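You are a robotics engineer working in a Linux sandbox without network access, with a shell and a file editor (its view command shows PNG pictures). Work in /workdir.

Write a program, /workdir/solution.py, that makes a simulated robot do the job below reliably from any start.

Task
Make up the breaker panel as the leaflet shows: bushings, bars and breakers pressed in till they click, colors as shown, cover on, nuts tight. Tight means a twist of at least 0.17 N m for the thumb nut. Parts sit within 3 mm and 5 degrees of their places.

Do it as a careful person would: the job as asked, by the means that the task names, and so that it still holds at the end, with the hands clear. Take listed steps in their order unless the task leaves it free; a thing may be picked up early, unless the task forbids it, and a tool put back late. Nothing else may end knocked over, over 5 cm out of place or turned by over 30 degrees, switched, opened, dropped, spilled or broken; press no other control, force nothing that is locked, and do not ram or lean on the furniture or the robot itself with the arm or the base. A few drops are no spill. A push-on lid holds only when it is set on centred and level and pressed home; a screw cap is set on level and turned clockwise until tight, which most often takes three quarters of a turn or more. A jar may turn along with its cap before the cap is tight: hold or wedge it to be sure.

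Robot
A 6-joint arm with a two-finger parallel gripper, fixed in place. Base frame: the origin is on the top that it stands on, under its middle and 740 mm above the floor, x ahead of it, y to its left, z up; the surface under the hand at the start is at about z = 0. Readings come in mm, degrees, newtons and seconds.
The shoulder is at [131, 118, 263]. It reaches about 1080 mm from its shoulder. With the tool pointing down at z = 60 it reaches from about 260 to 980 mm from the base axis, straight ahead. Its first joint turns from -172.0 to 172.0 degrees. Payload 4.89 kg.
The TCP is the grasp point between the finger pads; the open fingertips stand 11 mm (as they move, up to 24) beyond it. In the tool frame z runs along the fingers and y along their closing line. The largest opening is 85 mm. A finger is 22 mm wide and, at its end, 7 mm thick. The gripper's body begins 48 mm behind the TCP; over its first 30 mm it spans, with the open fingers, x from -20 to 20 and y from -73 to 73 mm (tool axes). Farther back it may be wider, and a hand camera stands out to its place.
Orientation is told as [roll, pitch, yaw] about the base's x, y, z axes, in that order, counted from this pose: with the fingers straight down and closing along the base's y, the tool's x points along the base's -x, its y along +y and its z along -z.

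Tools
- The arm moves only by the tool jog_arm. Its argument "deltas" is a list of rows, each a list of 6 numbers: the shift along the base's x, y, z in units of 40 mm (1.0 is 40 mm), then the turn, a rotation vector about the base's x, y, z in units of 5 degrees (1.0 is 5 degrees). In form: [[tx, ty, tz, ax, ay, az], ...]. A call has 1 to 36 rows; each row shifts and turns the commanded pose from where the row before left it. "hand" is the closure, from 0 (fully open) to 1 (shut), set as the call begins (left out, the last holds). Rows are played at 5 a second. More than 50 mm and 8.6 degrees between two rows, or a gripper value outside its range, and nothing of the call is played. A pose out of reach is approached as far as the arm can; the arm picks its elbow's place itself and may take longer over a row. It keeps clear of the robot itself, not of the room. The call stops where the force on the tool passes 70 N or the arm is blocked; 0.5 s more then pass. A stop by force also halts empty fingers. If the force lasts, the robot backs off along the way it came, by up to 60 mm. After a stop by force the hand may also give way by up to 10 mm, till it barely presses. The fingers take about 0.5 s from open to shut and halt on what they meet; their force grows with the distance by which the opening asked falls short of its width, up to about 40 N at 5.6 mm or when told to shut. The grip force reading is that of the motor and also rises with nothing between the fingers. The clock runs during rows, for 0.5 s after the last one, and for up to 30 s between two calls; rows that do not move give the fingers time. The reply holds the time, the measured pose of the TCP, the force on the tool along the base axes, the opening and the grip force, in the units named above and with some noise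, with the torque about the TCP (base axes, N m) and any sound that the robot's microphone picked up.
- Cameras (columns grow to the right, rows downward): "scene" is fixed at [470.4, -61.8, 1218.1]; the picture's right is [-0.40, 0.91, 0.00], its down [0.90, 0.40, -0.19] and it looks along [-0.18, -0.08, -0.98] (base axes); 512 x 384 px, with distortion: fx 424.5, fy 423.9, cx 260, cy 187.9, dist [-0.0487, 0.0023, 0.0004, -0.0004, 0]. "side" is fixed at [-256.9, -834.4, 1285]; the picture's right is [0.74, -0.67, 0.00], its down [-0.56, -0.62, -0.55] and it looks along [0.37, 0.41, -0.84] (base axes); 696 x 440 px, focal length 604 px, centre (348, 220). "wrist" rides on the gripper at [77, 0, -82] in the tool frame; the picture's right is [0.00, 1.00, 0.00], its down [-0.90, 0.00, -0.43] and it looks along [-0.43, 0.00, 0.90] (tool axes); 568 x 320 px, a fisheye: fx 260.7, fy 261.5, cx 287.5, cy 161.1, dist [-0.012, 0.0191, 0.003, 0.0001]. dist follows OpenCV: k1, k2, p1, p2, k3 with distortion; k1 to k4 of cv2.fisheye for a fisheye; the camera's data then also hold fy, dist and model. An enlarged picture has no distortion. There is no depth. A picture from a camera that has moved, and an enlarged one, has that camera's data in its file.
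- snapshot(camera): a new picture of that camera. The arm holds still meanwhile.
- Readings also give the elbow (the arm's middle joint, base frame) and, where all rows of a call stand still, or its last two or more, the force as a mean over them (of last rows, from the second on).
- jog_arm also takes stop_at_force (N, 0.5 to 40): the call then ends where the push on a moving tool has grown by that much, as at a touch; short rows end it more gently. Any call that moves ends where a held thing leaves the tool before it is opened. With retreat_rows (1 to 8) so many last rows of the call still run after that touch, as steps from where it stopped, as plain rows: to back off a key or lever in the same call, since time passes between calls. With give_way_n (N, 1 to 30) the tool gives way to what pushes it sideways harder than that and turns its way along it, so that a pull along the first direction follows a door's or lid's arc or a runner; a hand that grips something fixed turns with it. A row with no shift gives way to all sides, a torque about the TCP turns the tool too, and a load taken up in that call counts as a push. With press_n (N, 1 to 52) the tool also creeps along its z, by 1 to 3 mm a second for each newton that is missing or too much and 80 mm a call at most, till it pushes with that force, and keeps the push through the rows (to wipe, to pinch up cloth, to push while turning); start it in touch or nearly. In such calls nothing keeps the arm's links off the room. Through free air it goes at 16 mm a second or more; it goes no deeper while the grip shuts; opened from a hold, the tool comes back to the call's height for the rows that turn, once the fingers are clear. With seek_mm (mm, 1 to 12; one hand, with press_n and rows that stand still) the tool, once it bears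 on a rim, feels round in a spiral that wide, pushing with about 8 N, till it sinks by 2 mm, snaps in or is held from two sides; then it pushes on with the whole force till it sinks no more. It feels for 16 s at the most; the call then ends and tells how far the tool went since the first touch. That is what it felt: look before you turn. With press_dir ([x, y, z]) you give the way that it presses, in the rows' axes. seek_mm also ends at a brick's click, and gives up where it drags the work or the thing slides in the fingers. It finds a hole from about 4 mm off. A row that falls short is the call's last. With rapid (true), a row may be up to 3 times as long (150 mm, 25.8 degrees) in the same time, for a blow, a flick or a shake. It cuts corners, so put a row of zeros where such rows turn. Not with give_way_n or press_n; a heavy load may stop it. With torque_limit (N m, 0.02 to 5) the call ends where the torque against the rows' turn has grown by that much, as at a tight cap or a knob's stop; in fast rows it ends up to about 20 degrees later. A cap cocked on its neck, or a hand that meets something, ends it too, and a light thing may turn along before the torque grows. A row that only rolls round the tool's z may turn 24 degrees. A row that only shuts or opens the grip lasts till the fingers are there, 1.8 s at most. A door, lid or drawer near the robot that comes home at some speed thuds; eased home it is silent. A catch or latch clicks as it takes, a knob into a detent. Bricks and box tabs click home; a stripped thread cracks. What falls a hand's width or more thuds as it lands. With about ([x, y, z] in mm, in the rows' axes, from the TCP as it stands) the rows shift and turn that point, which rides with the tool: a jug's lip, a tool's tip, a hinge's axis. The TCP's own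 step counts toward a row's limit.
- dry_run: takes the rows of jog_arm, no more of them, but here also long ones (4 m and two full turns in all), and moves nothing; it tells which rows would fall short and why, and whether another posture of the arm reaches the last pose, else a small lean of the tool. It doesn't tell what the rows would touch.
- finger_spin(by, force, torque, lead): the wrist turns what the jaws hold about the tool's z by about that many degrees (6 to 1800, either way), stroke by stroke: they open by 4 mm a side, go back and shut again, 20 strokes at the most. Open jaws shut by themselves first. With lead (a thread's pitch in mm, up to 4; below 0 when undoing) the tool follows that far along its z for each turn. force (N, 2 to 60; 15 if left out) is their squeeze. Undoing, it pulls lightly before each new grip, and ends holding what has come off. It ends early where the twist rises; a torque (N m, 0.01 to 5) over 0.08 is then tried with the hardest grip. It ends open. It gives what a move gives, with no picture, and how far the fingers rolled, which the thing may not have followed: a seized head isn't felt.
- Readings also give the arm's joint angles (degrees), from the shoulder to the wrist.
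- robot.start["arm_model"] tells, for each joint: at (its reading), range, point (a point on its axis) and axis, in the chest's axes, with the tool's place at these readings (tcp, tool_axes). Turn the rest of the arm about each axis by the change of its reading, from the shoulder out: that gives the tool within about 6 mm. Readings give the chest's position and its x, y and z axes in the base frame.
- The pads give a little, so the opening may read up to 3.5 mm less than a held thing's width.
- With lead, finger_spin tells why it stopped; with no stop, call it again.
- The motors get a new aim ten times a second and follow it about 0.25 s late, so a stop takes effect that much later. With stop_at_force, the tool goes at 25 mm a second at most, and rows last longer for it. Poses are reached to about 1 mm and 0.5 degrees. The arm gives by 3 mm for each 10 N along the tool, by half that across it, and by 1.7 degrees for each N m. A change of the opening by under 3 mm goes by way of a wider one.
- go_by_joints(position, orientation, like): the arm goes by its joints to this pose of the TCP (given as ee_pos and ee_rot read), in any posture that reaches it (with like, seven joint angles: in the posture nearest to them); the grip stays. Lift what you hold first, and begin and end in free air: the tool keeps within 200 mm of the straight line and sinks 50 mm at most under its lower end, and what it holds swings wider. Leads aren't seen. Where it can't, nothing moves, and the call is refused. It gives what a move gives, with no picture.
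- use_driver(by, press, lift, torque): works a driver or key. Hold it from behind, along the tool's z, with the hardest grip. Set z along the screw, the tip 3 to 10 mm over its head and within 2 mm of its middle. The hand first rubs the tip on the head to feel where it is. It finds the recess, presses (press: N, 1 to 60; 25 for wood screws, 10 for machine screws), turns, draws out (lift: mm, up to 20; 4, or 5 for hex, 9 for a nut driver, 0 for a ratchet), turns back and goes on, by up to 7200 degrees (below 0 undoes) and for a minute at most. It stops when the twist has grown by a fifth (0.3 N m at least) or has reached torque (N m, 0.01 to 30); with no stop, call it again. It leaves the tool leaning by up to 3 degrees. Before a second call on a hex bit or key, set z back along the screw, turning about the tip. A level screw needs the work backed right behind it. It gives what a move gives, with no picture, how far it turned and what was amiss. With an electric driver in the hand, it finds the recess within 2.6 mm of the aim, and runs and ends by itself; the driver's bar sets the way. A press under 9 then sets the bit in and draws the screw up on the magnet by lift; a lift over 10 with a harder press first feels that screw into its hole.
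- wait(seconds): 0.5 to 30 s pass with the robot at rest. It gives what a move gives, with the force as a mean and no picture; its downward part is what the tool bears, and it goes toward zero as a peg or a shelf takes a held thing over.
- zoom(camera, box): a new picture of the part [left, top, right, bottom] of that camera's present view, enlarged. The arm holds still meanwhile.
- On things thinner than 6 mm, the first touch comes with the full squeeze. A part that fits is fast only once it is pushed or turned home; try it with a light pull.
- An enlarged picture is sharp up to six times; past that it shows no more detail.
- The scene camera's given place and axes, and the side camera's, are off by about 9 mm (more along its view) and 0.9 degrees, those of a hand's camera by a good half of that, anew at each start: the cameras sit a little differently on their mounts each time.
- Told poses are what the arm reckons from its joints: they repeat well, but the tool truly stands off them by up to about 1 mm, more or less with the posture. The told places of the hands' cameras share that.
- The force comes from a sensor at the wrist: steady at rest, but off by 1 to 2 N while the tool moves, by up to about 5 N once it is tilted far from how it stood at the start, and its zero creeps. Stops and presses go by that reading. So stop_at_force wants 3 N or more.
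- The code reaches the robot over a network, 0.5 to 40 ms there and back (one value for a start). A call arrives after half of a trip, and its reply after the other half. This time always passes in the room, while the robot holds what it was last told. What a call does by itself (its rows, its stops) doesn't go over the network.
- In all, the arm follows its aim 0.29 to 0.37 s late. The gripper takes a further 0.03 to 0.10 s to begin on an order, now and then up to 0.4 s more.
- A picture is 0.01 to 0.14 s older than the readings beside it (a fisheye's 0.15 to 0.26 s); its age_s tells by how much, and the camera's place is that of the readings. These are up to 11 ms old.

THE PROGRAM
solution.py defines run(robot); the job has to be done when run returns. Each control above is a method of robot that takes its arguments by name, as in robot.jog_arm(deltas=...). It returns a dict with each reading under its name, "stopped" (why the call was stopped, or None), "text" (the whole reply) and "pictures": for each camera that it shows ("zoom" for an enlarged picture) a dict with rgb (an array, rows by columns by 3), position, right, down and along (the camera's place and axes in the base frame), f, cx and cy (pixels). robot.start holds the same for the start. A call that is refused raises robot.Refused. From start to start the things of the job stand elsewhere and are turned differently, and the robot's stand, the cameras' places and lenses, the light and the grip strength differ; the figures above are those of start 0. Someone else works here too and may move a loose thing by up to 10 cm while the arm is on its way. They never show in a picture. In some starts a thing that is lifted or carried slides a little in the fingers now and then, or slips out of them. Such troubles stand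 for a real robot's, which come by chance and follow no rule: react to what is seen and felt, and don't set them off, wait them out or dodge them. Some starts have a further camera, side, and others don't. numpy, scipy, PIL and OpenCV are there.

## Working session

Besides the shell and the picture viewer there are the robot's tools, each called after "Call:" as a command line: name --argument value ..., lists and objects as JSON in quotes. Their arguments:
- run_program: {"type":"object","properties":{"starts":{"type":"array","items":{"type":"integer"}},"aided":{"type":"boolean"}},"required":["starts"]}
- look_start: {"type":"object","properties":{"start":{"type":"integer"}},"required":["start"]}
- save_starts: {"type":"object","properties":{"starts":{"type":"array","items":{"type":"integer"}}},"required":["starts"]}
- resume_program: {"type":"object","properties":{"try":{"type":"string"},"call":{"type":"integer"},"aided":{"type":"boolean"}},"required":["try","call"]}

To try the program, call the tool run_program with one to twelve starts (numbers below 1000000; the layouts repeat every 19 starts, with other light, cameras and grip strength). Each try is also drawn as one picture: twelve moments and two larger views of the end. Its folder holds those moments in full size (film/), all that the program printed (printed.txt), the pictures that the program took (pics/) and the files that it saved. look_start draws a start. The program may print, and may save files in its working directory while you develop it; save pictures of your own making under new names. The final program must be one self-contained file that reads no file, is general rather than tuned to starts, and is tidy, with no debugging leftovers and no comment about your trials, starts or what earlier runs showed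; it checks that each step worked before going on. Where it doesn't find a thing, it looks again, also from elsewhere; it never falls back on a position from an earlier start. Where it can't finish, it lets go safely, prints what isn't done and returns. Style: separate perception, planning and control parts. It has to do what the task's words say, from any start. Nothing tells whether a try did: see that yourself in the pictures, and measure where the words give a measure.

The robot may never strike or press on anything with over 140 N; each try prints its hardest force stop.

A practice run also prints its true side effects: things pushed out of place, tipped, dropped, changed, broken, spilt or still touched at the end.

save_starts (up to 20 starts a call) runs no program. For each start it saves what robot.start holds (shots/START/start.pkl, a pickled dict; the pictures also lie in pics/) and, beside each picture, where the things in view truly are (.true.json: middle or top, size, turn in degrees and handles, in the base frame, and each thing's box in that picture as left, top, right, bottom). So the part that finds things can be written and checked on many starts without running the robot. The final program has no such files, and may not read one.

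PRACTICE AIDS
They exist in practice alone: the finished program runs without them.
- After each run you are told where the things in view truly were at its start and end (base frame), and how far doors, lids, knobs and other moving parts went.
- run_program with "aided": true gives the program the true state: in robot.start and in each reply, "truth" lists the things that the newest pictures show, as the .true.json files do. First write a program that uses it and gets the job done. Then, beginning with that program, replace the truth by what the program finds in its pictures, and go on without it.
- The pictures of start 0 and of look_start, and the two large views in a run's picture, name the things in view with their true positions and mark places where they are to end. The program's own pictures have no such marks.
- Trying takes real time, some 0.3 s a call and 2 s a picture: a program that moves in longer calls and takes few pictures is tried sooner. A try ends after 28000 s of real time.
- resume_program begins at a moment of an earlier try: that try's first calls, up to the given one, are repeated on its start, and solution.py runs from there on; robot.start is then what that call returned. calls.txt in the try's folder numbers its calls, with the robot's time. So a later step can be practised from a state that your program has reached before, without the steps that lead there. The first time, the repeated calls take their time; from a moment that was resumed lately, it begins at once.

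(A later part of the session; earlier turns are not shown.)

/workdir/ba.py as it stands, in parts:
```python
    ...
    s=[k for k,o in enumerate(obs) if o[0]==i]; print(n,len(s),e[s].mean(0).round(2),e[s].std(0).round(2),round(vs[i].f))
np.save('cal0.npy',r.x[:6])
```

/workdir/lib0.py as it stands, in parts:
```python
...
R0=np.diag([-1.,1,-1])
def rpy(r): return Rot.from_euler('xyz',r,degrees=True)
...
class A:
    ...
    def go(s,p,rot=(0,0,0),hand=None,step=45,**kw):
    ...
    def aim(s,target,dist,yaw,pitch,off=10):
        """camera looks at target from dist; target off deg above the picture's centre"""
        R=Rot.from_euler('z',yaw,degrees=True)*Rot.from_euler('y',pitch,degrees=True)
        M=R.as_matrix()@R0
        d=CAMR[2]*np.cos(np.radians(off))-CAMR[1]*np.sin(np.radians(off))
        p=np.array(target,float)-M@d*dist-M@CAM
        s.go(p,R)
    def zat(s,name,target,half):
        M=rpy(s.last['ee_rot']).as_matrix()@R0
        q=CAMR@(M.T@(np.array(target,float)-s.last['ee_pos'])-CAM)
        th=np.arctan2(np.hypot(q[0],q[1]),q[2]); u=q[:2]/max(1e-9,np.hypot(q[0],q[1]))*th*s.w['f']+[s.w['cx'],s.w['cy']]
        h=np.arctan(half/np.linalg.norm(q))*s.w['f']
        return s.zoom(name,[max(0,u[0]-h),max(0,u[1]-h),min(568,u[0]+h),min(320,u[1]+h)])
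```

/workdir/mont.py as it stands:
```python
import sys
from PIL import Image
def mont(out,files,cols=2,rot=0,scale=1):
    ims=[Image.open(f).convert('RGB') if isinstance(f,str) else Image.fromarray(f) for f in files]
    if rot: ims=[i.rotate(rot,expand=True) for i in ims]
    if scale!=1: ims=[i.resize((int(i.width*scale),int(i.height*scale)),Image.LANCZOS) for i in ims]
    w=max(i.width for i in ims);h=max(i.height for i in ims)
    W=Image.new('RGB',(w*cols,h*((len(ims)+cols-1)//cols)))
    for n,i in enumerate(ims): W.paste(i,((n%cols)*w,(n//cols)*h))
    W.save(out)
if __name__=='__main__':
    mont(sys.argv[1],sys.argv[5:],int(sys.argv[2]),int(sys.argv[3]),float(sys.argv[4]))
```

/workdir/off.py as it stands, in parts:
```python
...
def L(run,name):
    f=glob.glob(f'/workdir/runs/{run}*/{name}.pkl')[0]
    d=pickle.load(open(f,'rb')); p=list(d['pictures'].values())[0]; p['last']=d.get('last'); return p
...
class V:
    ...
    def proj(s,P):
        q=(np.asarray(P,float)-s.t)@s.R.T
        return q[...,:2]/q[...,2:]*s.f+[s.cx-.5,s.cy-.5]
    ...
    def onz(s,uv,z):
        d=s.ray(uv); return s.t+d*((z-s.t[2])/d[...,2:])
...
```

View /workdir/v/a.png

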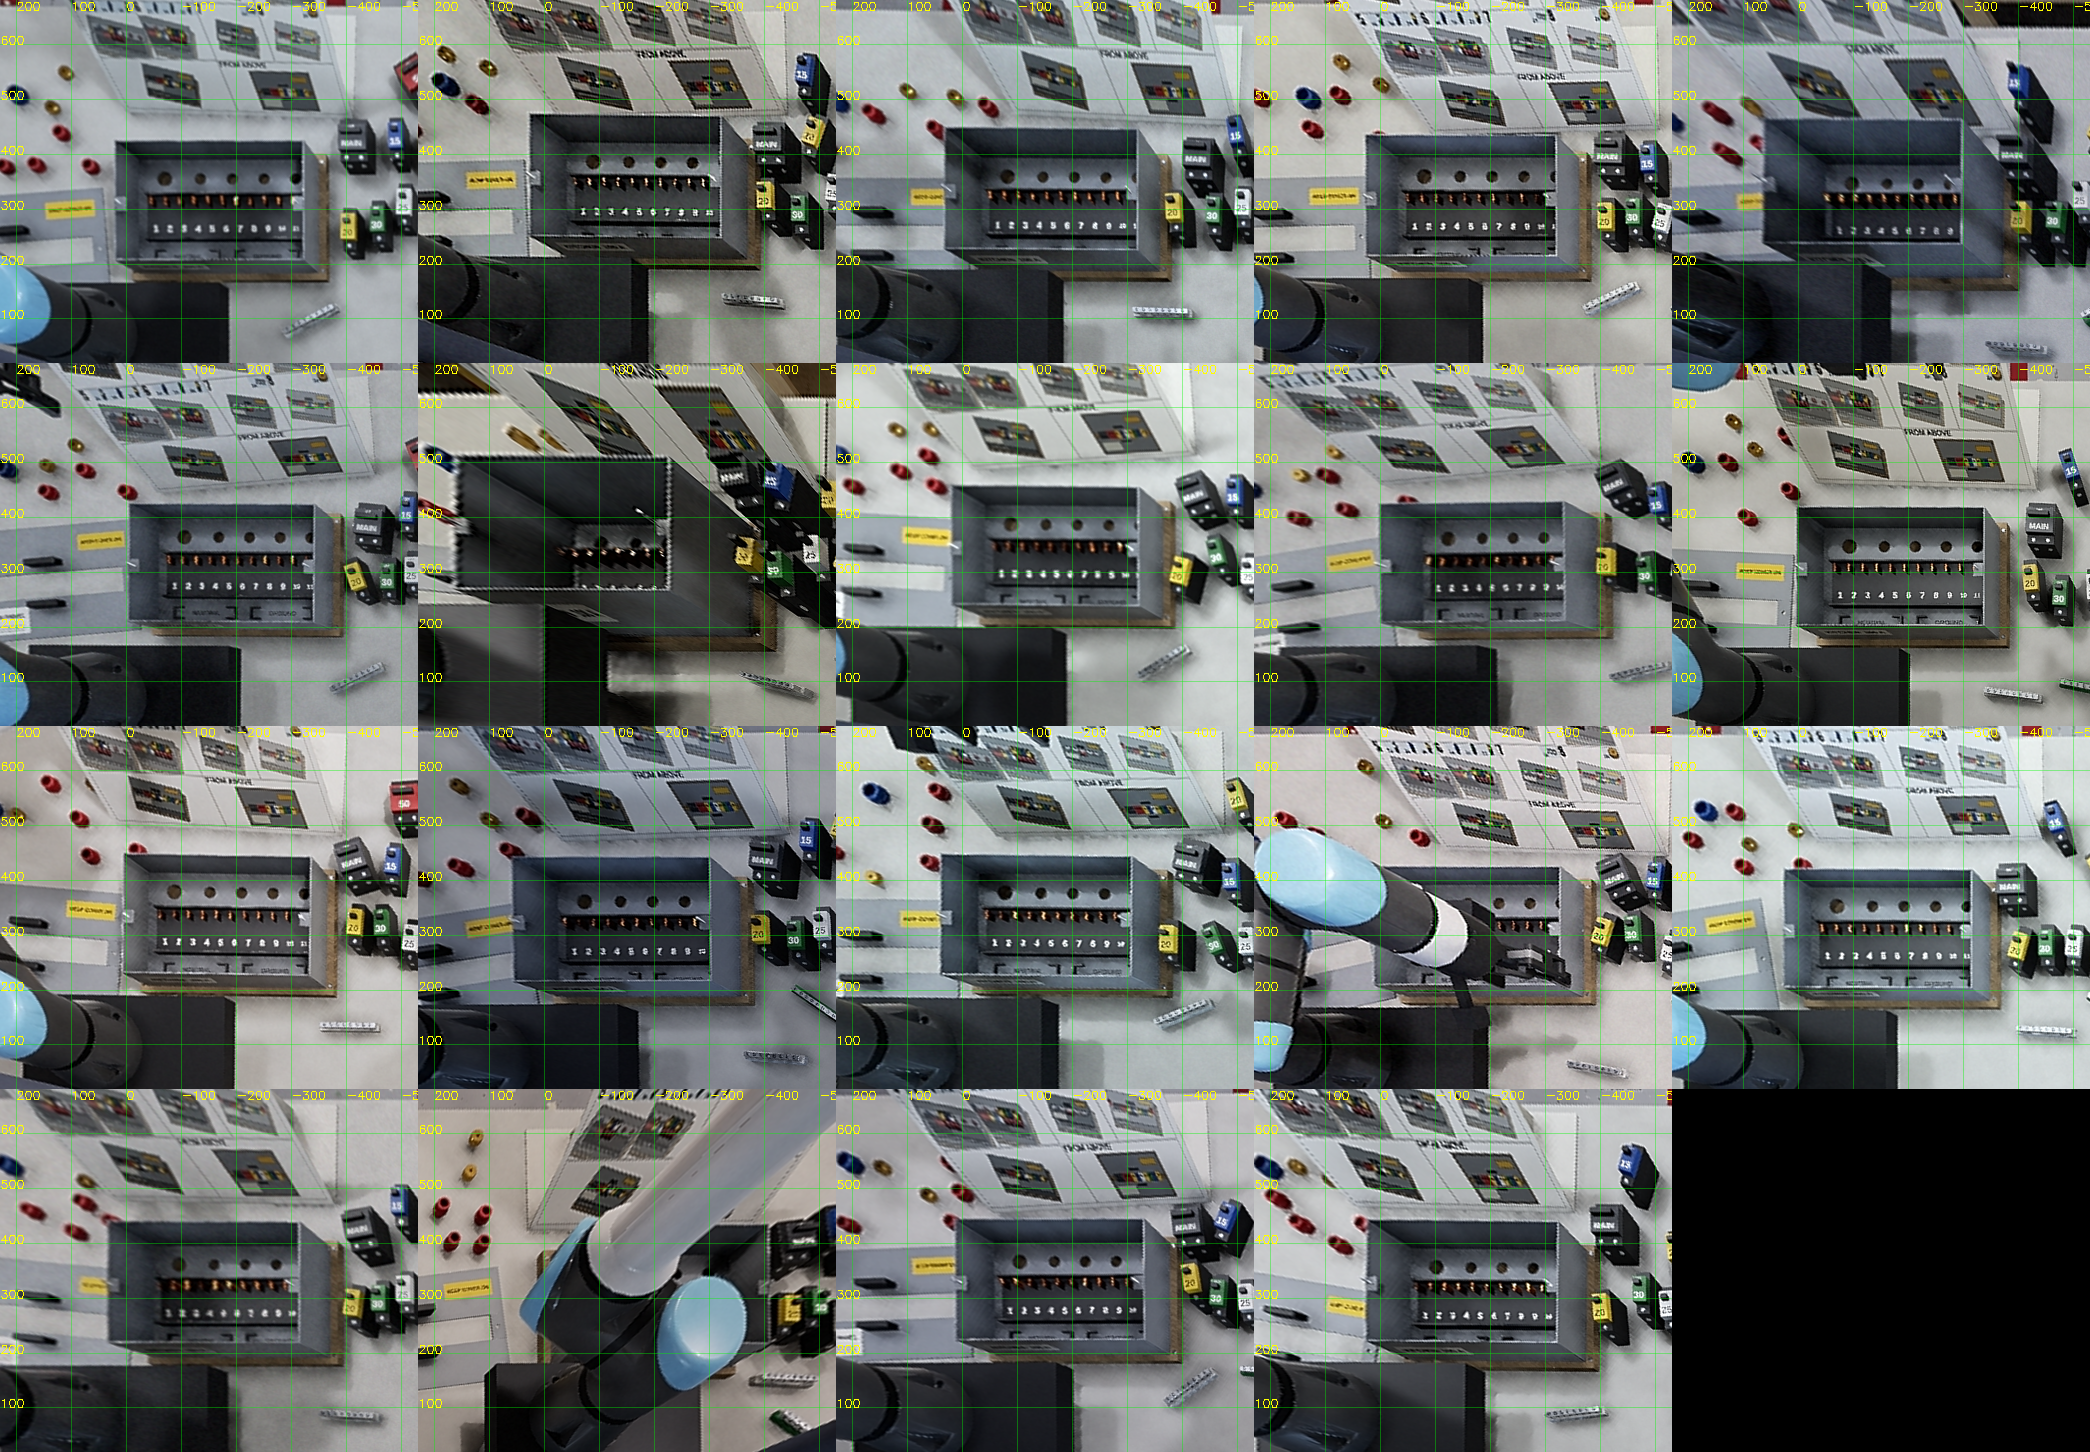

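```bash
cd /workdir; cat > kin.py <<'EOF'
DOWN = np.diag([-1.0, 1.0, -1.0])
def rot(axis, degrees):
    return Rot.from_euler(axis, degrees, degrees=True).as_matrix()
def tool_turn(yaw, lean=0.0, roll=0.0):
    return rot('z', yaw) @ rot('y', lean) @ rot('x', roll) @ DOWN
def wrap(a): return (a + 180.0) % 360.0 - 180.0
BASE=np.array([60,0,263.])
def ik(p,R,flipped):
    w=p-142*R[:,2]-BASE
    r=np.hypot(w[0],w[1])
    if r<130: return None
    q1=np.degrees(np.arctan2(w[1],w[0])-np.arcsin(127/r))
    Z=rot('z',q1); wl=Z.T@w; Rl=Z.T@R; z=Rl[:,2]
    q5=np.degrees(np.arccos(z[1]))*(-1 if flipped else 1)
    s=-1 if flipped else 1
    phi=np.degrees(np.arctan2(s*z[0],s*z[2]))-90
    u=np.array([np.sin(np.radians(phi)),0,np.cos(np.radians(phi))])
    k=wl-100*u; d=np.hypot(k[0],k[2])
    c=(d*d-425**2-392**2)/(2*425*392)
    if abs(c)>1: return None
    q3=np.degrees(np.arccos(c))
    q2=np.degrees(np.arctan2(k[0],k[2])-np.arctan2(392*np.sin(np.radians(q3)),425+392*c))
    q4=(q2+q3+90-phi+76)%360-76
    q6=np.degrees(np.arctan2(u@Rl[:,1],-u@Rl[:,0]))
    return np.array([q1,q2,0,q3,q4,q5,q6])
EOF
cat lib0.py kin.py > t.py; cat >> t.py <<'EOF'
for p,r,j in [([379.6,141.1,170.3],[0,-26.2,-0.1],[2.0,-9.3,0,159.2,176.1,91.0,1.9]),([229.1,-149.1,119.2],[-8.4,0,-90.1],[-68.1,-18.6,0,158.9,137.0,97.7,22.2])]:
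    print(ik(np.array(p),rpy(r).as_matrix()@DOWN,False).round(1),j)
print(ik(np.array([300,-190,250.]),tool_turn(90),True).round(1))
EOF
python3 t.py
cat lib0.py kin.py > solution.py; cat >> solution.py <<'EOF'
def fine(a,p,R,n=3,pr=False):
    out=[]
    for i in range(n):
        d=np.array(p)-a.last['ee_pos']; rv=(R*rpy(a.last['ee_rot']).inv()).as_rotvec(degrees=True)
        out.append((d.round(1).tolist(),rv.round(1).tolist()))
        if i<n-1: a.last=a.r.jog_arm(deltas=[list(d/40)+list(rv/5),[0]*6])
    if pr: print('fine',out)
def run(robot):
    import time
    a=A(robot)
    a.go([350,-190,250]); fine(a,[350,-190,250],rpy((0,0,0)),4,True)
    a.go([330,-190,220],(0,0,-90),hand=0.9); fine(a,[330,-190,220],rpy((0,0,-90)),4,True)
    q=ik(np.array([330,-190,220.]),tool_turn(90),True)
    t0=a.last['time']
    a.last=robot.go_by_joints(position=[330,-190,220],orientation=[0,0,90],like=list(q)); print(a.last['text'].replace('\n',' | '),a.last['time']-t0)
    a.go([240,-190,200],(0,0,90)); fine(a,[240,-190,200],rpy((0,0,90)),4,True)
    for dx,lean in ((19.5,0),(22,0),(24,0),(26,0),(28,0),(30,0),(35,0),(40,0),(26,3),(26,5),(26,7),(24,7),(24,10)):
        R=Rot.from_euler('y',lean,degrees=True)*rpy((0,0,90)); z=(R.as_matrix()@R0)[:,2]
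        p=np.array([199.5+dx,-191,75])-z*24.2
        a.go(p,R); fine(a,p,R,2)
        r=robot.jog_arm(deltas=[[0,0,-0.05,0,0,0]]*23,stop_at_force=4); a.last=r
        print(dx,lean,np.round(r['ee_pos']+z*24.2,1),r['force'],bool(r['stopped']))
        a.go(p,R)
    a.go([300,-190,200],(0,0,90),hand=0)
    n=0
    for yaw,pitch,dist in [(90,15,280),(90,-15,280),(135,15,280),(180,15,280),(225,15,280),(270,10,280),(180,15,280),(90,15,280),(20,15,280)]:
        a.aim([300,-190,30],dist,yaw,pitch)
        a.zat(f'p{n}',[300,-190,30],170); n+=1
    a.go([330,-190,220],(0,0,90))
    q=ik(np.array([330,-190,220.]),tool_turn(-90),False)
    a.last=robot.go_by_joints(position=[330,-190,220],orientation=[0,0,-90],like=list(q)); print(a.last['joint angles'])
EOF
```

```text
[  3.1  25.9   0.  155.7 207.8  91.4   2.9] [2.0, -9.3, 0, 159.2, 176.1, 91.0, 1.9]
[-69.9  24.2   0.  165.9 187.2  97.9  20.4] [-68.1, -18.6, 0, 158.9, 137.0, 97.7, 22.2]
[-62.9  14.5   0.  121.6 -43.9 -90.   27.1]
```

Call:
run_program --starts '[0]' --aided true

```text
start 0: the program ran to its end; ended at 159 s after 86 calls; force stops 0; side effects: none; picture: runs/007_start0/film.png
truly, at the start (base frame, mm): panel cover middle [243.0, 210.0, 12.0], turned -86.0 degrees; feeder bushing middle [527.0, 199.0, 11.0], turned -98.0 degrees; cable bushing middle [398.0, 165.0, 11.0], turned -105.0 degrees; cable bushing middle [395.0, 221.0, 11.0], turned -85.0 degrees; cable bushing middle [456.0, 119.0, 11.0], turned -109.0 degrees; cable bushing middle [395.0, 66.0, 11.0], turned -109.0 degrees; neutral bar middle [111.0, -336.0, 11.0], turned -63.0 degrees; ground bar middle [116.0, -581.0, 11.0], turned -126.0 degrees; main breaker middle [422.0, -430.0, 37.0], turned -90.0 degrees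; red breaker middle [537.0, -542.0, 37.0], turned -56.0 degrees; yellow breaker middle [264.0, -422.0, 37.0], turned -90.0 degrees; blue breaker middle [292.0, -690.0, 37.0], turned -98.0 degrees; white breaker middle [308.0, -521.0, 37.0], turned -91.0 degrees; yellow breaker middle [355.0, -629.0, 37.0], turned -113.0 degrees; green breaker middle [277.0, -474.0, 37.0], turned -89.0 degrees; blue breaker middle [426.0, -507.0, 37.0], turned -88.0 degrees
truly, at the end (base frame, mm): panel cover middle [243.0, 210.0, 12.0], turned -86.0 degrees; feeder bushing middle [527.0, 199.0, 11.0], turned -98.0 degrees; cable bushing middle [398.0, 165.0, 11.0], turned -105.0 degrees; cable bushing middle [395.0, 221.0, 11.0], turned -85.0 degrees; cable bushing middle [456.0, 119.0, 11.0], turned -109.0 degrees; cable bushing middle [395.0, 66.0, 11.0], turned -109.0 degrees; neutral bar middle [111.0, -336.0, 11.0], turned -63.0 degrees; ground bar middle [116.0, -581.0, 11.0], turned -126.0 degrees; main breaker middle [422.0, -430.0, 37.0], turned -90.0 degrees; red breaker middle [537.0, -542.0, 37.0], turned -56.0 degrees; yellow breaker middle [264.0, -422.0, 37.0], turned -90.0 degrees; blue breaker middle [292.0, -690.0, 37.0], turned -98.0 degrees; white breaker middle [308.0, -521.0, 37.0], turned -91.0 degrees; yellow breaker middle [355.0, -629.0, 37.0], turned -113.0 degrees; green breaker middle [277.0, -474.0, 37.0], turned -89.0 degrees; blue breaker middle [426.0, -507.0, 37.0], turned -88.0 degrees
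fine [([0.1, -0.3, 0.5], [0.0, 0.0, 0.0]), ([-0.2, 0.5, -1.1], [0.0, 0.0, 0.0]), ([0.0, -0.4, 0.4], [0.0, 0.0, 0.0]), ([0.0, -0.4, 0.4], [0.0, 0.0, 0.0])]
fine [([0.9, -0.1, -0.3], [-0.1, 0.2, 0.0]), ([-0.7, 0.2, 0.8], [0.1, -0.3, 0.0]), ([0.6, -0.3, -0.2], [-0.1, 0.2, 0.0]), ([0.3, 0.9, 0.0], [-0.1, 0.2, 0.0])]
time: 16.4 | ee_pos: [329.1, -189.6, 220.5] | ee_rot: [-0.2, -0.1, 90.0] | force: [0.0, 0.4, 0.3] | ft_torque: [-0.07, 0.03, -0.01] | grip_width: 7.5 | gripper_force: 0.0 | joint angles: [-59.3, 10.2, 0.0, 113.7, -56.1, -89.8, 30.7] | elbow: [104.0, -61.0, 681.1] | chest position: [0.0, 0.0, 263.0] | chest axes: [[1.0, 0.0, 0.0], [0.0, 1.0, 0.0], [0.0, 0.0, 1.0]] 4.599999999999998
fine [([-1.3, -0.1, 0.6], [0.2, -0.2, 0.0]), ([-0.4, 0.4, -0.6], [0.2, -0.2, 0.0]), ([1.3, -0.1, 0.8], [0.0, 0.2, 0.0]), ([-0.9, 0.3, -0.2], [-0.5, 0.0, 0.0])]
19.5 0 [ 219.3 -191.3   45.2] [0.2, 0.0, 0.6] True
22 0 [ 221.2 -190.5   44.4] [0.5, 0.0, 0.9] True
24 0 [ 223.2 -191.3   43. ] [0.4, 0.5, -0.2] True
26 0 [ 225.9 -190.9   41.5] [0.2, 0.4, 0.6] True
28 0 [ 227.5 -191.3   40.8] [-0.2, 0.5, 0.2] True
30 0 [ 229.7 -191.6   39.7] [-0.2, -0.1, 0.2] True
35 0 [ 234.9 -191.    34.7] [1.3, -0.7, 1.0] True
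40 0 [ 239.8 -190.5   31.3] [-0.4, -0.4, 0.1] True
26 3 [ 225.6 -190.3   39. ] [0.7, 0.3, 1.2] True
26 5 [ 224.9 -190.7   37.9] [0.1, 0.7, 0.9] True
26 7 [ 225.9 -190.5   35.3] [1.0, 0.5, 0.4] True
24 7 [ 223.3 -191.3   37.1] [0.6, -0.2, 1.3] True
24 10 [ 223.3 -190.3   33.7] [1.5, 0.3, -0.4] True
[-59.1, -18.2, 0.0, 139.6, 121.2, 90.0, 31.2]
```

```bash
cd /workdir; sed -i 's/p-142\*R/p-242*R/' kin.py; cat lib0.py kin.py > t.py; cat >> t.py <<'EOF'
for p,r,j in [([379.6,141.1,170.3],[0,-26.2,-0.1],[2.0,-9.3,0,159.2,176.1,91.0,1.9]),([229.1,-149.1,119.2],[-8.4,0,-90.1],[-68.1,-18.6,0,158.9,137.0,97.7,22.2])]:
    print(ik(np.array(p),rpy(r).as_matrix()@DOWN,False).round(1),j)
print(ik(np.array([329.1,-189.6,220.5]),tool_turn(90),True).round(1))
EOF
python3 t.py
sed -e "s/^names=.*/names=[f'p{i}' for i in range(9)]/" -e "s/L('004'/L('007'/" -e "s/cal0.npy/cal0f.npy/" -e "s/^D=vs\[0\].*/D=np.array([[273.5,-63.8-25.4*k,26] for k in range(11)])/" -e "s/^H=np.array.*/H=H0/" ba.py > ba2.py; python3 ba2.py 2>&1 | grep -v -i -E "warn|return|ret ="
```

```text
[  3.8  -8.6   0.  158.7 176.3  91.7   3.5] [2.0, -9.3, 0, 159.2, 176.1, 91.0, 1.9]
[-66.2 -17.7   0.  158.4 137.3  97.7  24.1] [-68.1, -18.6, 0, 158.9, 137.0, 97.7, 22.2]
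[-57.9  10.6   0.  113.2 -56.2 -90.   32.1]
[[ 363.82423561  -72.91438551   20.        ]
 [ 364.02564659 -139.09059775   20.        ]
 [ 364.21554685 -198.0349139    20.        ]
 [ 364.40326967 -256.88364092   20.        ]] [np.float64(13.79888888888889), np.float64(10.74), np.float64(10.75), np.float64(10.75), np.float64(nan)]
cal [-7.670e+00  8.010e+00 -4.338e+01 -2.500e-01 -3.900e-01 -2.000e-02] rms 0.15880916556419483 133
[[ 267.82  -41.96   26.38]
 [ 268.37  -71.89   26.43]
 [ 268.74 -102.02   26.51]
 [ 268.72 -131.88   26.41]
 [ 269.19 -161.18   26.48]
 [ 269.09 -190.85   26.49]
 [ 270.78 -220.87   26.56]
 [ 269.47 -250.58   26.44]
 [ 269.75 -280.48   26.41]
 [ 269.55 -310.79   26.33]
 [ 269.55 -339.94   27.62]
 [ 378.71  -55.95   19.03]
 [ 379.1  -132.09   18.95]
 [ 379.43 -200.07   18.94]
 [ 379.76 -268.08   18.93]
 [ 114.76   89.73  193.03]]
p0 15 [0.1  0.02] [0.04 0.08] 399
p1 15 [0.06 0.03] [0.08 0.03] 397
p2 15 [-0.   -0.12] [0.08 0.04] 399
p3 14 [ 0.01 -0.09] [0.1  0.07] 399
p4 15 [-0.04  0.31] [0.09 0.1 ] 397
p5 15 [-0.17 -0.16] [0.07 0.07] 399
p6 14 [ 0.06 -0.08] [0.03 0.06] 399
p7 15 [-0.15 -0.09] [0.03 0.07] 397
p8 15 [0.13 0.24] [0.22 0.15] 397
```

```bash
cd /workdir; mkdir -p src; cat > src/a_geometry.py <<'EOF'
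"""Assemble the kitchen breaker panel from its leaflet.

The parts of this file: geometry, models, perception, planning, control, the job.
Lengths are in mm, angles in degrees, forces in N; poses are 4 x 4 matrices in the base frame.
"""
import itertools
from dataclasses import dataclass, field

import cv2
import numpy as np
from scipy.optimize import least_squares
from scipy.spatial.transform import Rotation, Slerp


# ======================================================================================
# Geometry
# ======================================================================================

TOOL_DOWN = np.diag([-1.0, 1.0, -1.0, 1.0])
UP = np.array([0.0, 0.0, 1.0])


def shift(x=0.0, y=0.0, z=0.0):
    pose = np.eye(4)
    pose[:3, 3] = x, y, z
    return pose


def turn(axes, degrees):
    pose = np.eye(4)
    pose[:3, :3] = Rotation.from_euler(axes, degrees, degrees=True).as_matrix()
    return pose


def nudge(six):
    """Pose from a shift and a rotation vector."""
    pose = shift(*six[:3])
    pose[:3, :3] = Rotation.from_rotvec(six[3:], degrees=True).as_matrix()
    return pose


def inverse(pose):
    return np.linalg.inv(pose)


def apply(pose, points):
    return np.asarray(points, float) @ pose[:3, :3].T + pose[:3, 3]


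def raised(pose, dz):
    return shift(z=dz) @ pose


def heading(pose):
    return float(np.degrees(np.arctan2(pose[1, 0], pose[0, 0])))


def tilt(pose):
    return float(np.degrees(np.arccos(np.clip(pose[2, 2], -1, 1))))


def wrap(degrees):
    return (degrees + 180.0) % 360.0 - 180.0


def difference(start, goal):
    """Shift and rotation vector, along the base axes, that lead from one pose to another."""
    spin = Rotation.from_matrix(goal[:3, :3] @ start[:3, :3].T).as_rotvec(degrees=True)
    return np.r_[goal[:3, 3] - start[:3, 3], spin]


def apart(first, second):
    """Distance and angle between two poses."""
    step = difference(first, second)
    return float(np.linalg.norm(step[:3])), float(np.linalg.norm(step[3:]))


def unit(vectors):
    return vectors / np.maximum(np.linalg.norm(vectors, axis=-1, keepdims=True), 1e-9)


def lattice(xs, ys, zs):
    return np.array(list(itertools.product(np.atleast_1d(xs), np.atleast_1d(ys), np.atleast_1d(zs))), float)


class Shape:
    """A rigid thing: solid boxes and drums, the edges that a camera sees, and patches of known look."""

    def __init__(self, spacing=3.0):
        self.spacing = spacing
        self.boxes, self.drums, self.patches = [], [], []
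        self.points, self.tangents = np.zeros((0, 3)), np.zeros((0, 3))

    def line(self, start, end):
        start, end = np.array(start, float), np.array(end, float)
        count = max(2, int(np.linalg.norm(end - start) / self.spacing + 0.37))
        share = (np.arange(count)[:, None] + 1.0) / (count + 1)
        self.points = np.vstack([self.points, start + share * (end - start)])
        self.tangents = np.vstack([self.tangents, np.tile(unit(end - start), (count, 1))])
        return self

    def frame(self, xs, ys, z):
        for x in xs:
            self.line((x, ys[0], z), (x, ys[1], z))
        for y in ys:
            self.line((xs[0], y, z), (xs[1], y, z))
        return self

    def ring(self, radius, z, centre=(0.0, 0.0)):
        angles = np.linspace(0, 2 * np.pi, max(12, int(8 * radius / self.spacing + 0.37)), endpoint=False)
        cos, sin, zero = np.cos(angles), np.sin(angles), np.zeros_like(angles)
        self.points = np.vstack([self.points, np.c_[centre[0] + radius * cos, centre[1] + radius * sin, zero + z]])
        self.tangents = np.vstack([self.tangents, np.c_[-sin, cos, zero]])
        return self

    def box(self, xs, ys, zs):
        self.boxes.append(np.array([xs, ys, zs], float).T)
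        for x, y in itertools.product(xs, ys):
            self.line((x, y, zs[0]), (x, y, zs[1]))
        return self.frame(xs, ys, zs[0]).frame(xs, ys, zs[1])

    def drum(self, radius, zs):
        self.drums.append((radius, *zs))
        return self.ring(radius, zs[0]).ring(radius, zs[1])

    def patch(self, look, points):
        self.patches.append((look, np.asarray(points, float)))
        return self

    def hides(self, points, eye, slack=0.3):
        """Which points have this shape between themselves and the eye (all in the shape's frame)."""
        rays = eye - points
        rays = np.where(np.abs(rays) < 1e-9, 1e-9, rays)
        hidden = np.zeros(len(points), bool)
        for low, high in self.boxes:
            first, second = (low + slack - points) / rays, (high - slack - points) / rays
            enter, leave = np.minimum(first, second).max(1), np.maximum(first, second).min(1)
            hidden |= np.maximum(enter, 0) < np.minimum(leave, 1)
        for radius, bottom, top in self.drums:
            first, second = (bottom + slack - points[:, 2]) / rays[:, 2], (top - slack - points[:, 2]) / rays[:, 2]
            enter, leave = np.maximum(np.minimum(first, second), 0), np.minimum(np.maximum(first, second), 1)
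            nearest = -(points[:, :2] * rays[:, :2]).sum(1) / (rays[:, :2] ** 2).sum(1)
            nearest = np.minimum(np.maximum(nearest, enter), leave)
            miss = np.linalg.norm(points[:, :2] + nearest[:, None] * rays[:, :2], axis=1)
            hidden |= (enter < leave) & (miss < radius - slack)
        return hidden

    def outline(self, eye):
        """Edge points and their directions that are in view from the eye, with the drums' flanks."""
        flanks = Shape(self.spacing / 2)
        for radius, bottom, top in self.drums:
            if np.hypot(*eye[:2]) > 2 * radius:
                spread = np.arccos(radius / np.hypot(*eye[:2]))
                for angle in np.arctan2(eye[1], eye[0]) + np.array([spread, -spread]):
                    x, y = radius * np.cos(angle), radius * np.sin(angle)
                    flanks.line((x, y, bottom), (x, y, top))
        points, tangents = np.vstack([self.points, flanks.points]), np.vstack([self.tangents, flanks.tangents])
        seen = ~self.hides(points, eye) & (np.abs((unit(eye - points) * tangents).sum(1)) < 0.95)
        return points[seen], tangents[seen]

    def corners(self):
        """Points that span the shape."""
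        spans = [lattice(*box.T) for box in self.boxes]
        spans += [Shape().ring(r, bottom).ring(r, top).points for r, bottom, top in self.drums]
        return np.vstack(spans)
EOF
cat > meas.py <<'EOF'
exec(open('src/a_geometry.py').read())
from off import V,L,mont
cal=np.load('cal0.npy')
def edges(v,P,T,reach):
    uv=v.proj(P); t=unit(v.proj(P+T*.1)-uv); n=np.c_[-t[:,1],t[:,0]]
    if not hasattr(v,'sm'): v.sm=cv2.GaussianBlur(np.log(v.rgb.astype('f4')+25),(0,0),1.0)
    r=reach*v.f/np.linalg.norm(P.mean(0)-v.t); s=np.arange(-r-1,r+1.01,.5)
    q=(uv[:,None,None]+n[:,None,None]*s[None,:,None,None]+t[:,None,None]*np.array([-2,0,2])[None,None,:,None]).astype('f4').reshape(len(uv),-1,2)
    pr=cv2.remap(v.sm,q[...,0],q[...,1],cv2.INTER_LINEAR).reshape(len(uv),len(s),3,3).mean(2)
    g=np.linalg.norm(pr[:,2:]-pr[:,:-2],axis=-1); s=s[1:-1]
    pk=(g[:,1:-1]>=g[:,2:])&(g[:,1:-1]>g[:,:-2]); m=np.sqrt(g[:,1:-1])*pk*np.exp(-(s[1:-1]/r)**2); k=m.argmax(1)+1; i=np.arange(len(k))
    d=s[k]+.25*(g[i,k-1]-g[i,k+1])/np.minimum(g[i,k-1]-2*g[i,k]+g[i,k+1],-1e-6)
    w=np.clip(g[i,k]/.08,0,1)*(m.max(1)>0)*(uv>3).all(1)*(uv<564).all(1)
    return uv+n*np.clip(d,-r,r)[:,None],n,w
def measure(name,make,p0,views,pose,free=(0,1,5),prior=.05):
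    keys=list(p0); x=np.r_[[p0[k] for k in keys],np.zeros(len(free)*1+2*len(views))]; nk=len(keys); x0=x.copy()
    def build(x):
        six=np.zeros(6); six[list(free)]=x[nk:nk+len(free)]; return make(**dict(zip(keys,x))),pose@nudge(six)
    def pts(x,j,sel=None):
        sh,T=build(x); v=views[j]; T=shift(*x[nk+len(free)+2*j:][:2],0)@T
        return apply(T,sh.points),sh.tangents@T[:3,:3].T,sh,T
    for reach in (3,2,1.5,1,.8,.8):
        J=[];R=[]
        for j,v in enumerate(views):
            P,Tn,sh,T=pts(x,j); eye=apply(inverse(T),v.t); s=~sh.hides(sh.points,eye)&(abs((unit(v.t-P)*Tn).sum(1))<.95)
            e,n,w=edges(v,P[s],Tn[s],reach); sc=np.linalg.norm(P.mean(0)-v.t)/v.f
            r=((v.proj(P[s])-e)*n).sum(1)*sc; w=w/np.sqrt(1+(r/(reach*.3))**2); Jj=[]
            for k in range(len(x)):
                y=x.copy(); y[k]+=1e-4; Jj.append(((v.proj(pts(y,j)[0][s])-v.proj(P[s]))*n).sum(1)*sc/1e-4*w)
            J.append(np.array(Jj).T);R.append(r*w)
        pw=np.r_[np.full(nk+len(free),prior),np.full(2*len(views),2.)]
        J=np.vstack(J+[np.diag(pw)]);R=np.concatenate(R+[pw*(x-x0)]); x=x-np.linalg.lstsq(J,R,rcond=None)[0]
    print(name,{k:round(float(a),2) for k,a in zip(keys,x)},build(x)[1][:3,3].round(2),round(heading(build(x)[1]),2),x[nk+len(free):].round(1))
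    out=[]
    for j,v in enumerate(views):
        P,Tn,sh,T=pts(x,j); s=~sh.hides(sh.points,apply(inverse(T),v.t)); im=v.rgb.copy()
        for u in v.proj(P[s]): cv2.circle(im,(int(u[0]*16),int(u[1]*16)),14,(0,255,0),-1,cv2.LINE_AA,4)
        out.append(im)
    return out
def VS(s,run='004'): return [V(L(run,n),cal) for n in s.split()]
if __name__=='__main__':
    def brk(L,W,z0,H,c,cw,H2,t0,t1,tw,H3,sx,sz,sr): return Shape(2).box((-L,L),(-W,W),(z0,H)).box((-c,c),(-cw,cw),(H,H2)).box((t0,t1),(-tw,tw),(H2,H3)).ring(sr,sz,(sx,0))
    o=measure('brk',brk,dict(L=38,W=12.4,z0=0,H=50,c=22,cw=12.3,H2=64,t0=3,t1=11,tw=6,H3=74,sx=-31,sz=53,sr=2.8),VS('b0 b1 b2 b3'),shift(292,-691.3)@turn('z',-8))[:2]
    def bar(L,W,z0,H,l,w,H2): return Shape(2).box((-W,W),(-L,L),(z0,H)).box((-w,w),(-l,l),(H,H2))
    o+=measure('bar',bar,dict(L=55,W=8,z0=0,H=10,l=51,w=4.5,H2=19),VS('g0 g1'),shift(116,-582.6)@turn('z',-36))
    def bu(rs,z0,zf0,zf1,rf,rt,zt,rb): return Shape(1.5).drum(rs,(z0,zf0)).drum(rf,(zf0,zf1)).drum(rt,(zf1,zt-.7)).ring(rb,zt)
    o+=measure('blue',bu,dict(rs=13,z0=0,zf0=7,zf1=10,rf=17,rt=15,zt=22,rb=10.5),VS('u0 u1 u2')+VS('side1','006'),shift(527,198),(0,1))[-1:]
    o+=measure('red',bu,dict(rs=10,z0=0,zf0=7,zf1=10,rf=14,rt=12,zt=22,rb=7.5),VS('u0 u1')+VS('side0','006'),shift(456,118),(0,1))[-1:]
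    def nut(r,z0,z1,rb): return Shape(1.5).drum(r,(z0,z1-.4)).ring(rb,z1)
    v=VS('u1')[0]; c=v.onz([567-(899-553)*568/553,567-(1378-1106)*568/553],15)
    o+=measure('nut',nut,dict(r=11,z0=4,z1=16,rb=3),VS('u0 u1 u2')+VS('side0','006'),shift(c[0],c[1]),(0,1))[::3]
    def cov(x0,x1,y,z,sx,sy,hy,hr,h0,h1,hl,hz,a0,a1,a2,a3,b0,b1,b2,b3): return Shape(5).frame((x0,x1),(-y,y),z).frame((-sx,sx),(-sy,sy),z).ring(hr,z,(0,hy)).ring(hr,z,(0,-hy)).box((h0,h1),(-hl,hl),(z,hz)).box((-h1,-h0),(-hl,hl),(z,hz)).frame((a0,a1),(a2,a3),z).frame((b0,b1),(b2,b3),z)
    o+=measure('cover',cov,dict(x0=-100,x1=113,y=167,z=2,sx=23,sy=140,hy=153,hr=3.3,h0=33,h1=45,hl=30,hz=22,a0=61,a1=91,a2=-148,a3=-58,b0=-89,b1=-39,b2=46,b3=156),VS('c0 c1 c2'),shift(235.5,208)@turn('z',4))[:2]
    def pan(x0,x1,y,zr,w,r0,r1,rl,zl,ly0,ly1,lx,zu,sx,sy,sw,sl,zs,hx): 
        s=Shape(5).frame((x0,x1),(-y,y),zr).frame((x0+w,x1-w),(-y+w,y-w),zr).frame((r0,r1),(-rl,rl),zl).frame((-r1,-r0),(-rl,rl),zl).frame((-lx,lx),(ly0,ly1),zu).frame((-lx,lx),(-ly1,-ly0),zu)
        for hy,r in ((115,13.75),(50,10.75),(-8,10.75),(-66,10.75),(-124,10.75)): s.ring(r,20,(hx,hy))
        for c in (-sy,sy):
            for e in (-1,1):
                s.line((sx-sw,c+e*sl,zs),(sx+sw,c+e*sl,zs))
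                for k in (-1,1): s.line((sx+k*sw,c+e*sl,zs),(sx+k*sw,c+e*(sl-17),zs))
        return s
    o+=measure('panel',pan,dict(x0=-97,x1=113,y=165,zr=82,w=2,r0=38.5,r1=42.5,rl=143,zl=34,ly0=145,ly1=162,lx=12,zu=82,sx=-68,sy=72,sw=11.4,sl=58.4,zs=30,hx=74),VS('p0 p1 p2 p3 p5 p6 p7 p8 p9 q0 q1 q2 seat0'),shift(293.6,-191))[::12]
    mont('v/a.png',o,4)
EOF
time python3 meas.py
```

```text
brk {'L': 37.22, 'W': 12.02, 'z0': 0.51, 'H': 50.72, 'c': 22.23, 'cw': 12.08, 'H2': 62.54, 't0': 2.87, 't1': 11.14, 'tw': 5.92, 'H3': 73.6, 'sx': -30.74, 'sz': 52.67, 'sr': 2.86} [ 291.9  -691.28    0.  ] -8.03 [ 0.2 -0.   0.1  0.1 -0.2 -0.1 -0.1  0. ]
bar {'L': 54.17, 'W': 7.53, 'z0': -0.05, 'H': 12.59, 'l': 50.55, 'w': 4.67, 'H2': 20.57} [ 115.41 -582.29    0.  ] -36.37 [ 0. -0. -0.  0.]
blue {'rs': 13.6, 'z0': 1.06, 'zf0': 7.33, 'zf1': 10.44, 'rf': 16.88, 'rt': 14.94, 'zt': 21.19, 'rb': 10.82} [526.6  197.79   0.  ] 0.0 [ 0.4  0.3 -0.2  0.   0.1  0.  -0.3 -0.3]
red {'rs': 10.39, 'z0': 0.81, 'zf0': 7.66, 'zf1': 10.73, 'rf': 13.89, 'rt': 11.91, 'zt': 21.46, 'rb': 7.83} [455.97 117.68   0.  ] 0.0 [ 0.3  0.3 -0.1 -0.1 -0.2 -0.2]
nut {'r': 11.16, 'z0': 3.49, 'z1': 14.64, 'rb': 3.17} [505.19 136.51   0.  ] 0.0 [ 0.3  0.3  0.  -0.1 -0.  -0.1 -0.3 -0.1]
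cover {'x0': -101.4, 'x1': 114.07, 'y': 167.88, 'z': 0.35, 'sx': 22.39, 'sy': 139.61, 'hy': 153.92, 'hr': 3.18, 'h0': 34.7, 'h1': 44.85, 'hl': 29.69, 'hz': 19.38, 'a0': 61.64, 'a1': 91.32, 'a2': -150.87, 'a3': -60.97, 'b0': -89.61, 'b1': -38.97, 'b2': 44.97, 'b3': 156.08} [235.5  209.05   0.  ] 4.15 [-0.1 -0.1  0.2  0.  -0.1  0. ]
panel {'x0': -96.81, 'x1': 110.84, 'y': 164.75, 'zr': 82.02, 'w': 1.61, 'r0': 39.09, 'r1': 43.09, 'rl': 143.64, 'zl': 34.81, 'ly0': 145.27, 'ly1': 161.81, 'lx': 11.88, 'zu': 82.75, 'sx': -69.14, 'sy': 72.28, 'sw': 11.59, 'sl': 58.86, 'zs': 27.28, 'hx': 73.99} [ 293.54 -191.16    0.  ] -0.07 [-0.1 -0.2 -0.1  0.2 -0.1  0.1  0.1 -0.  -0.3  0.1 -0.  -0.2  0.1  0.2
  0.1 -0.1  0.   0.1 -0.1 -0.1 -0.1  0.  -0.   0.1  0.4 -0. ]
real	0m14.579s
user	0m17.010s
sys	0m0.204s
```

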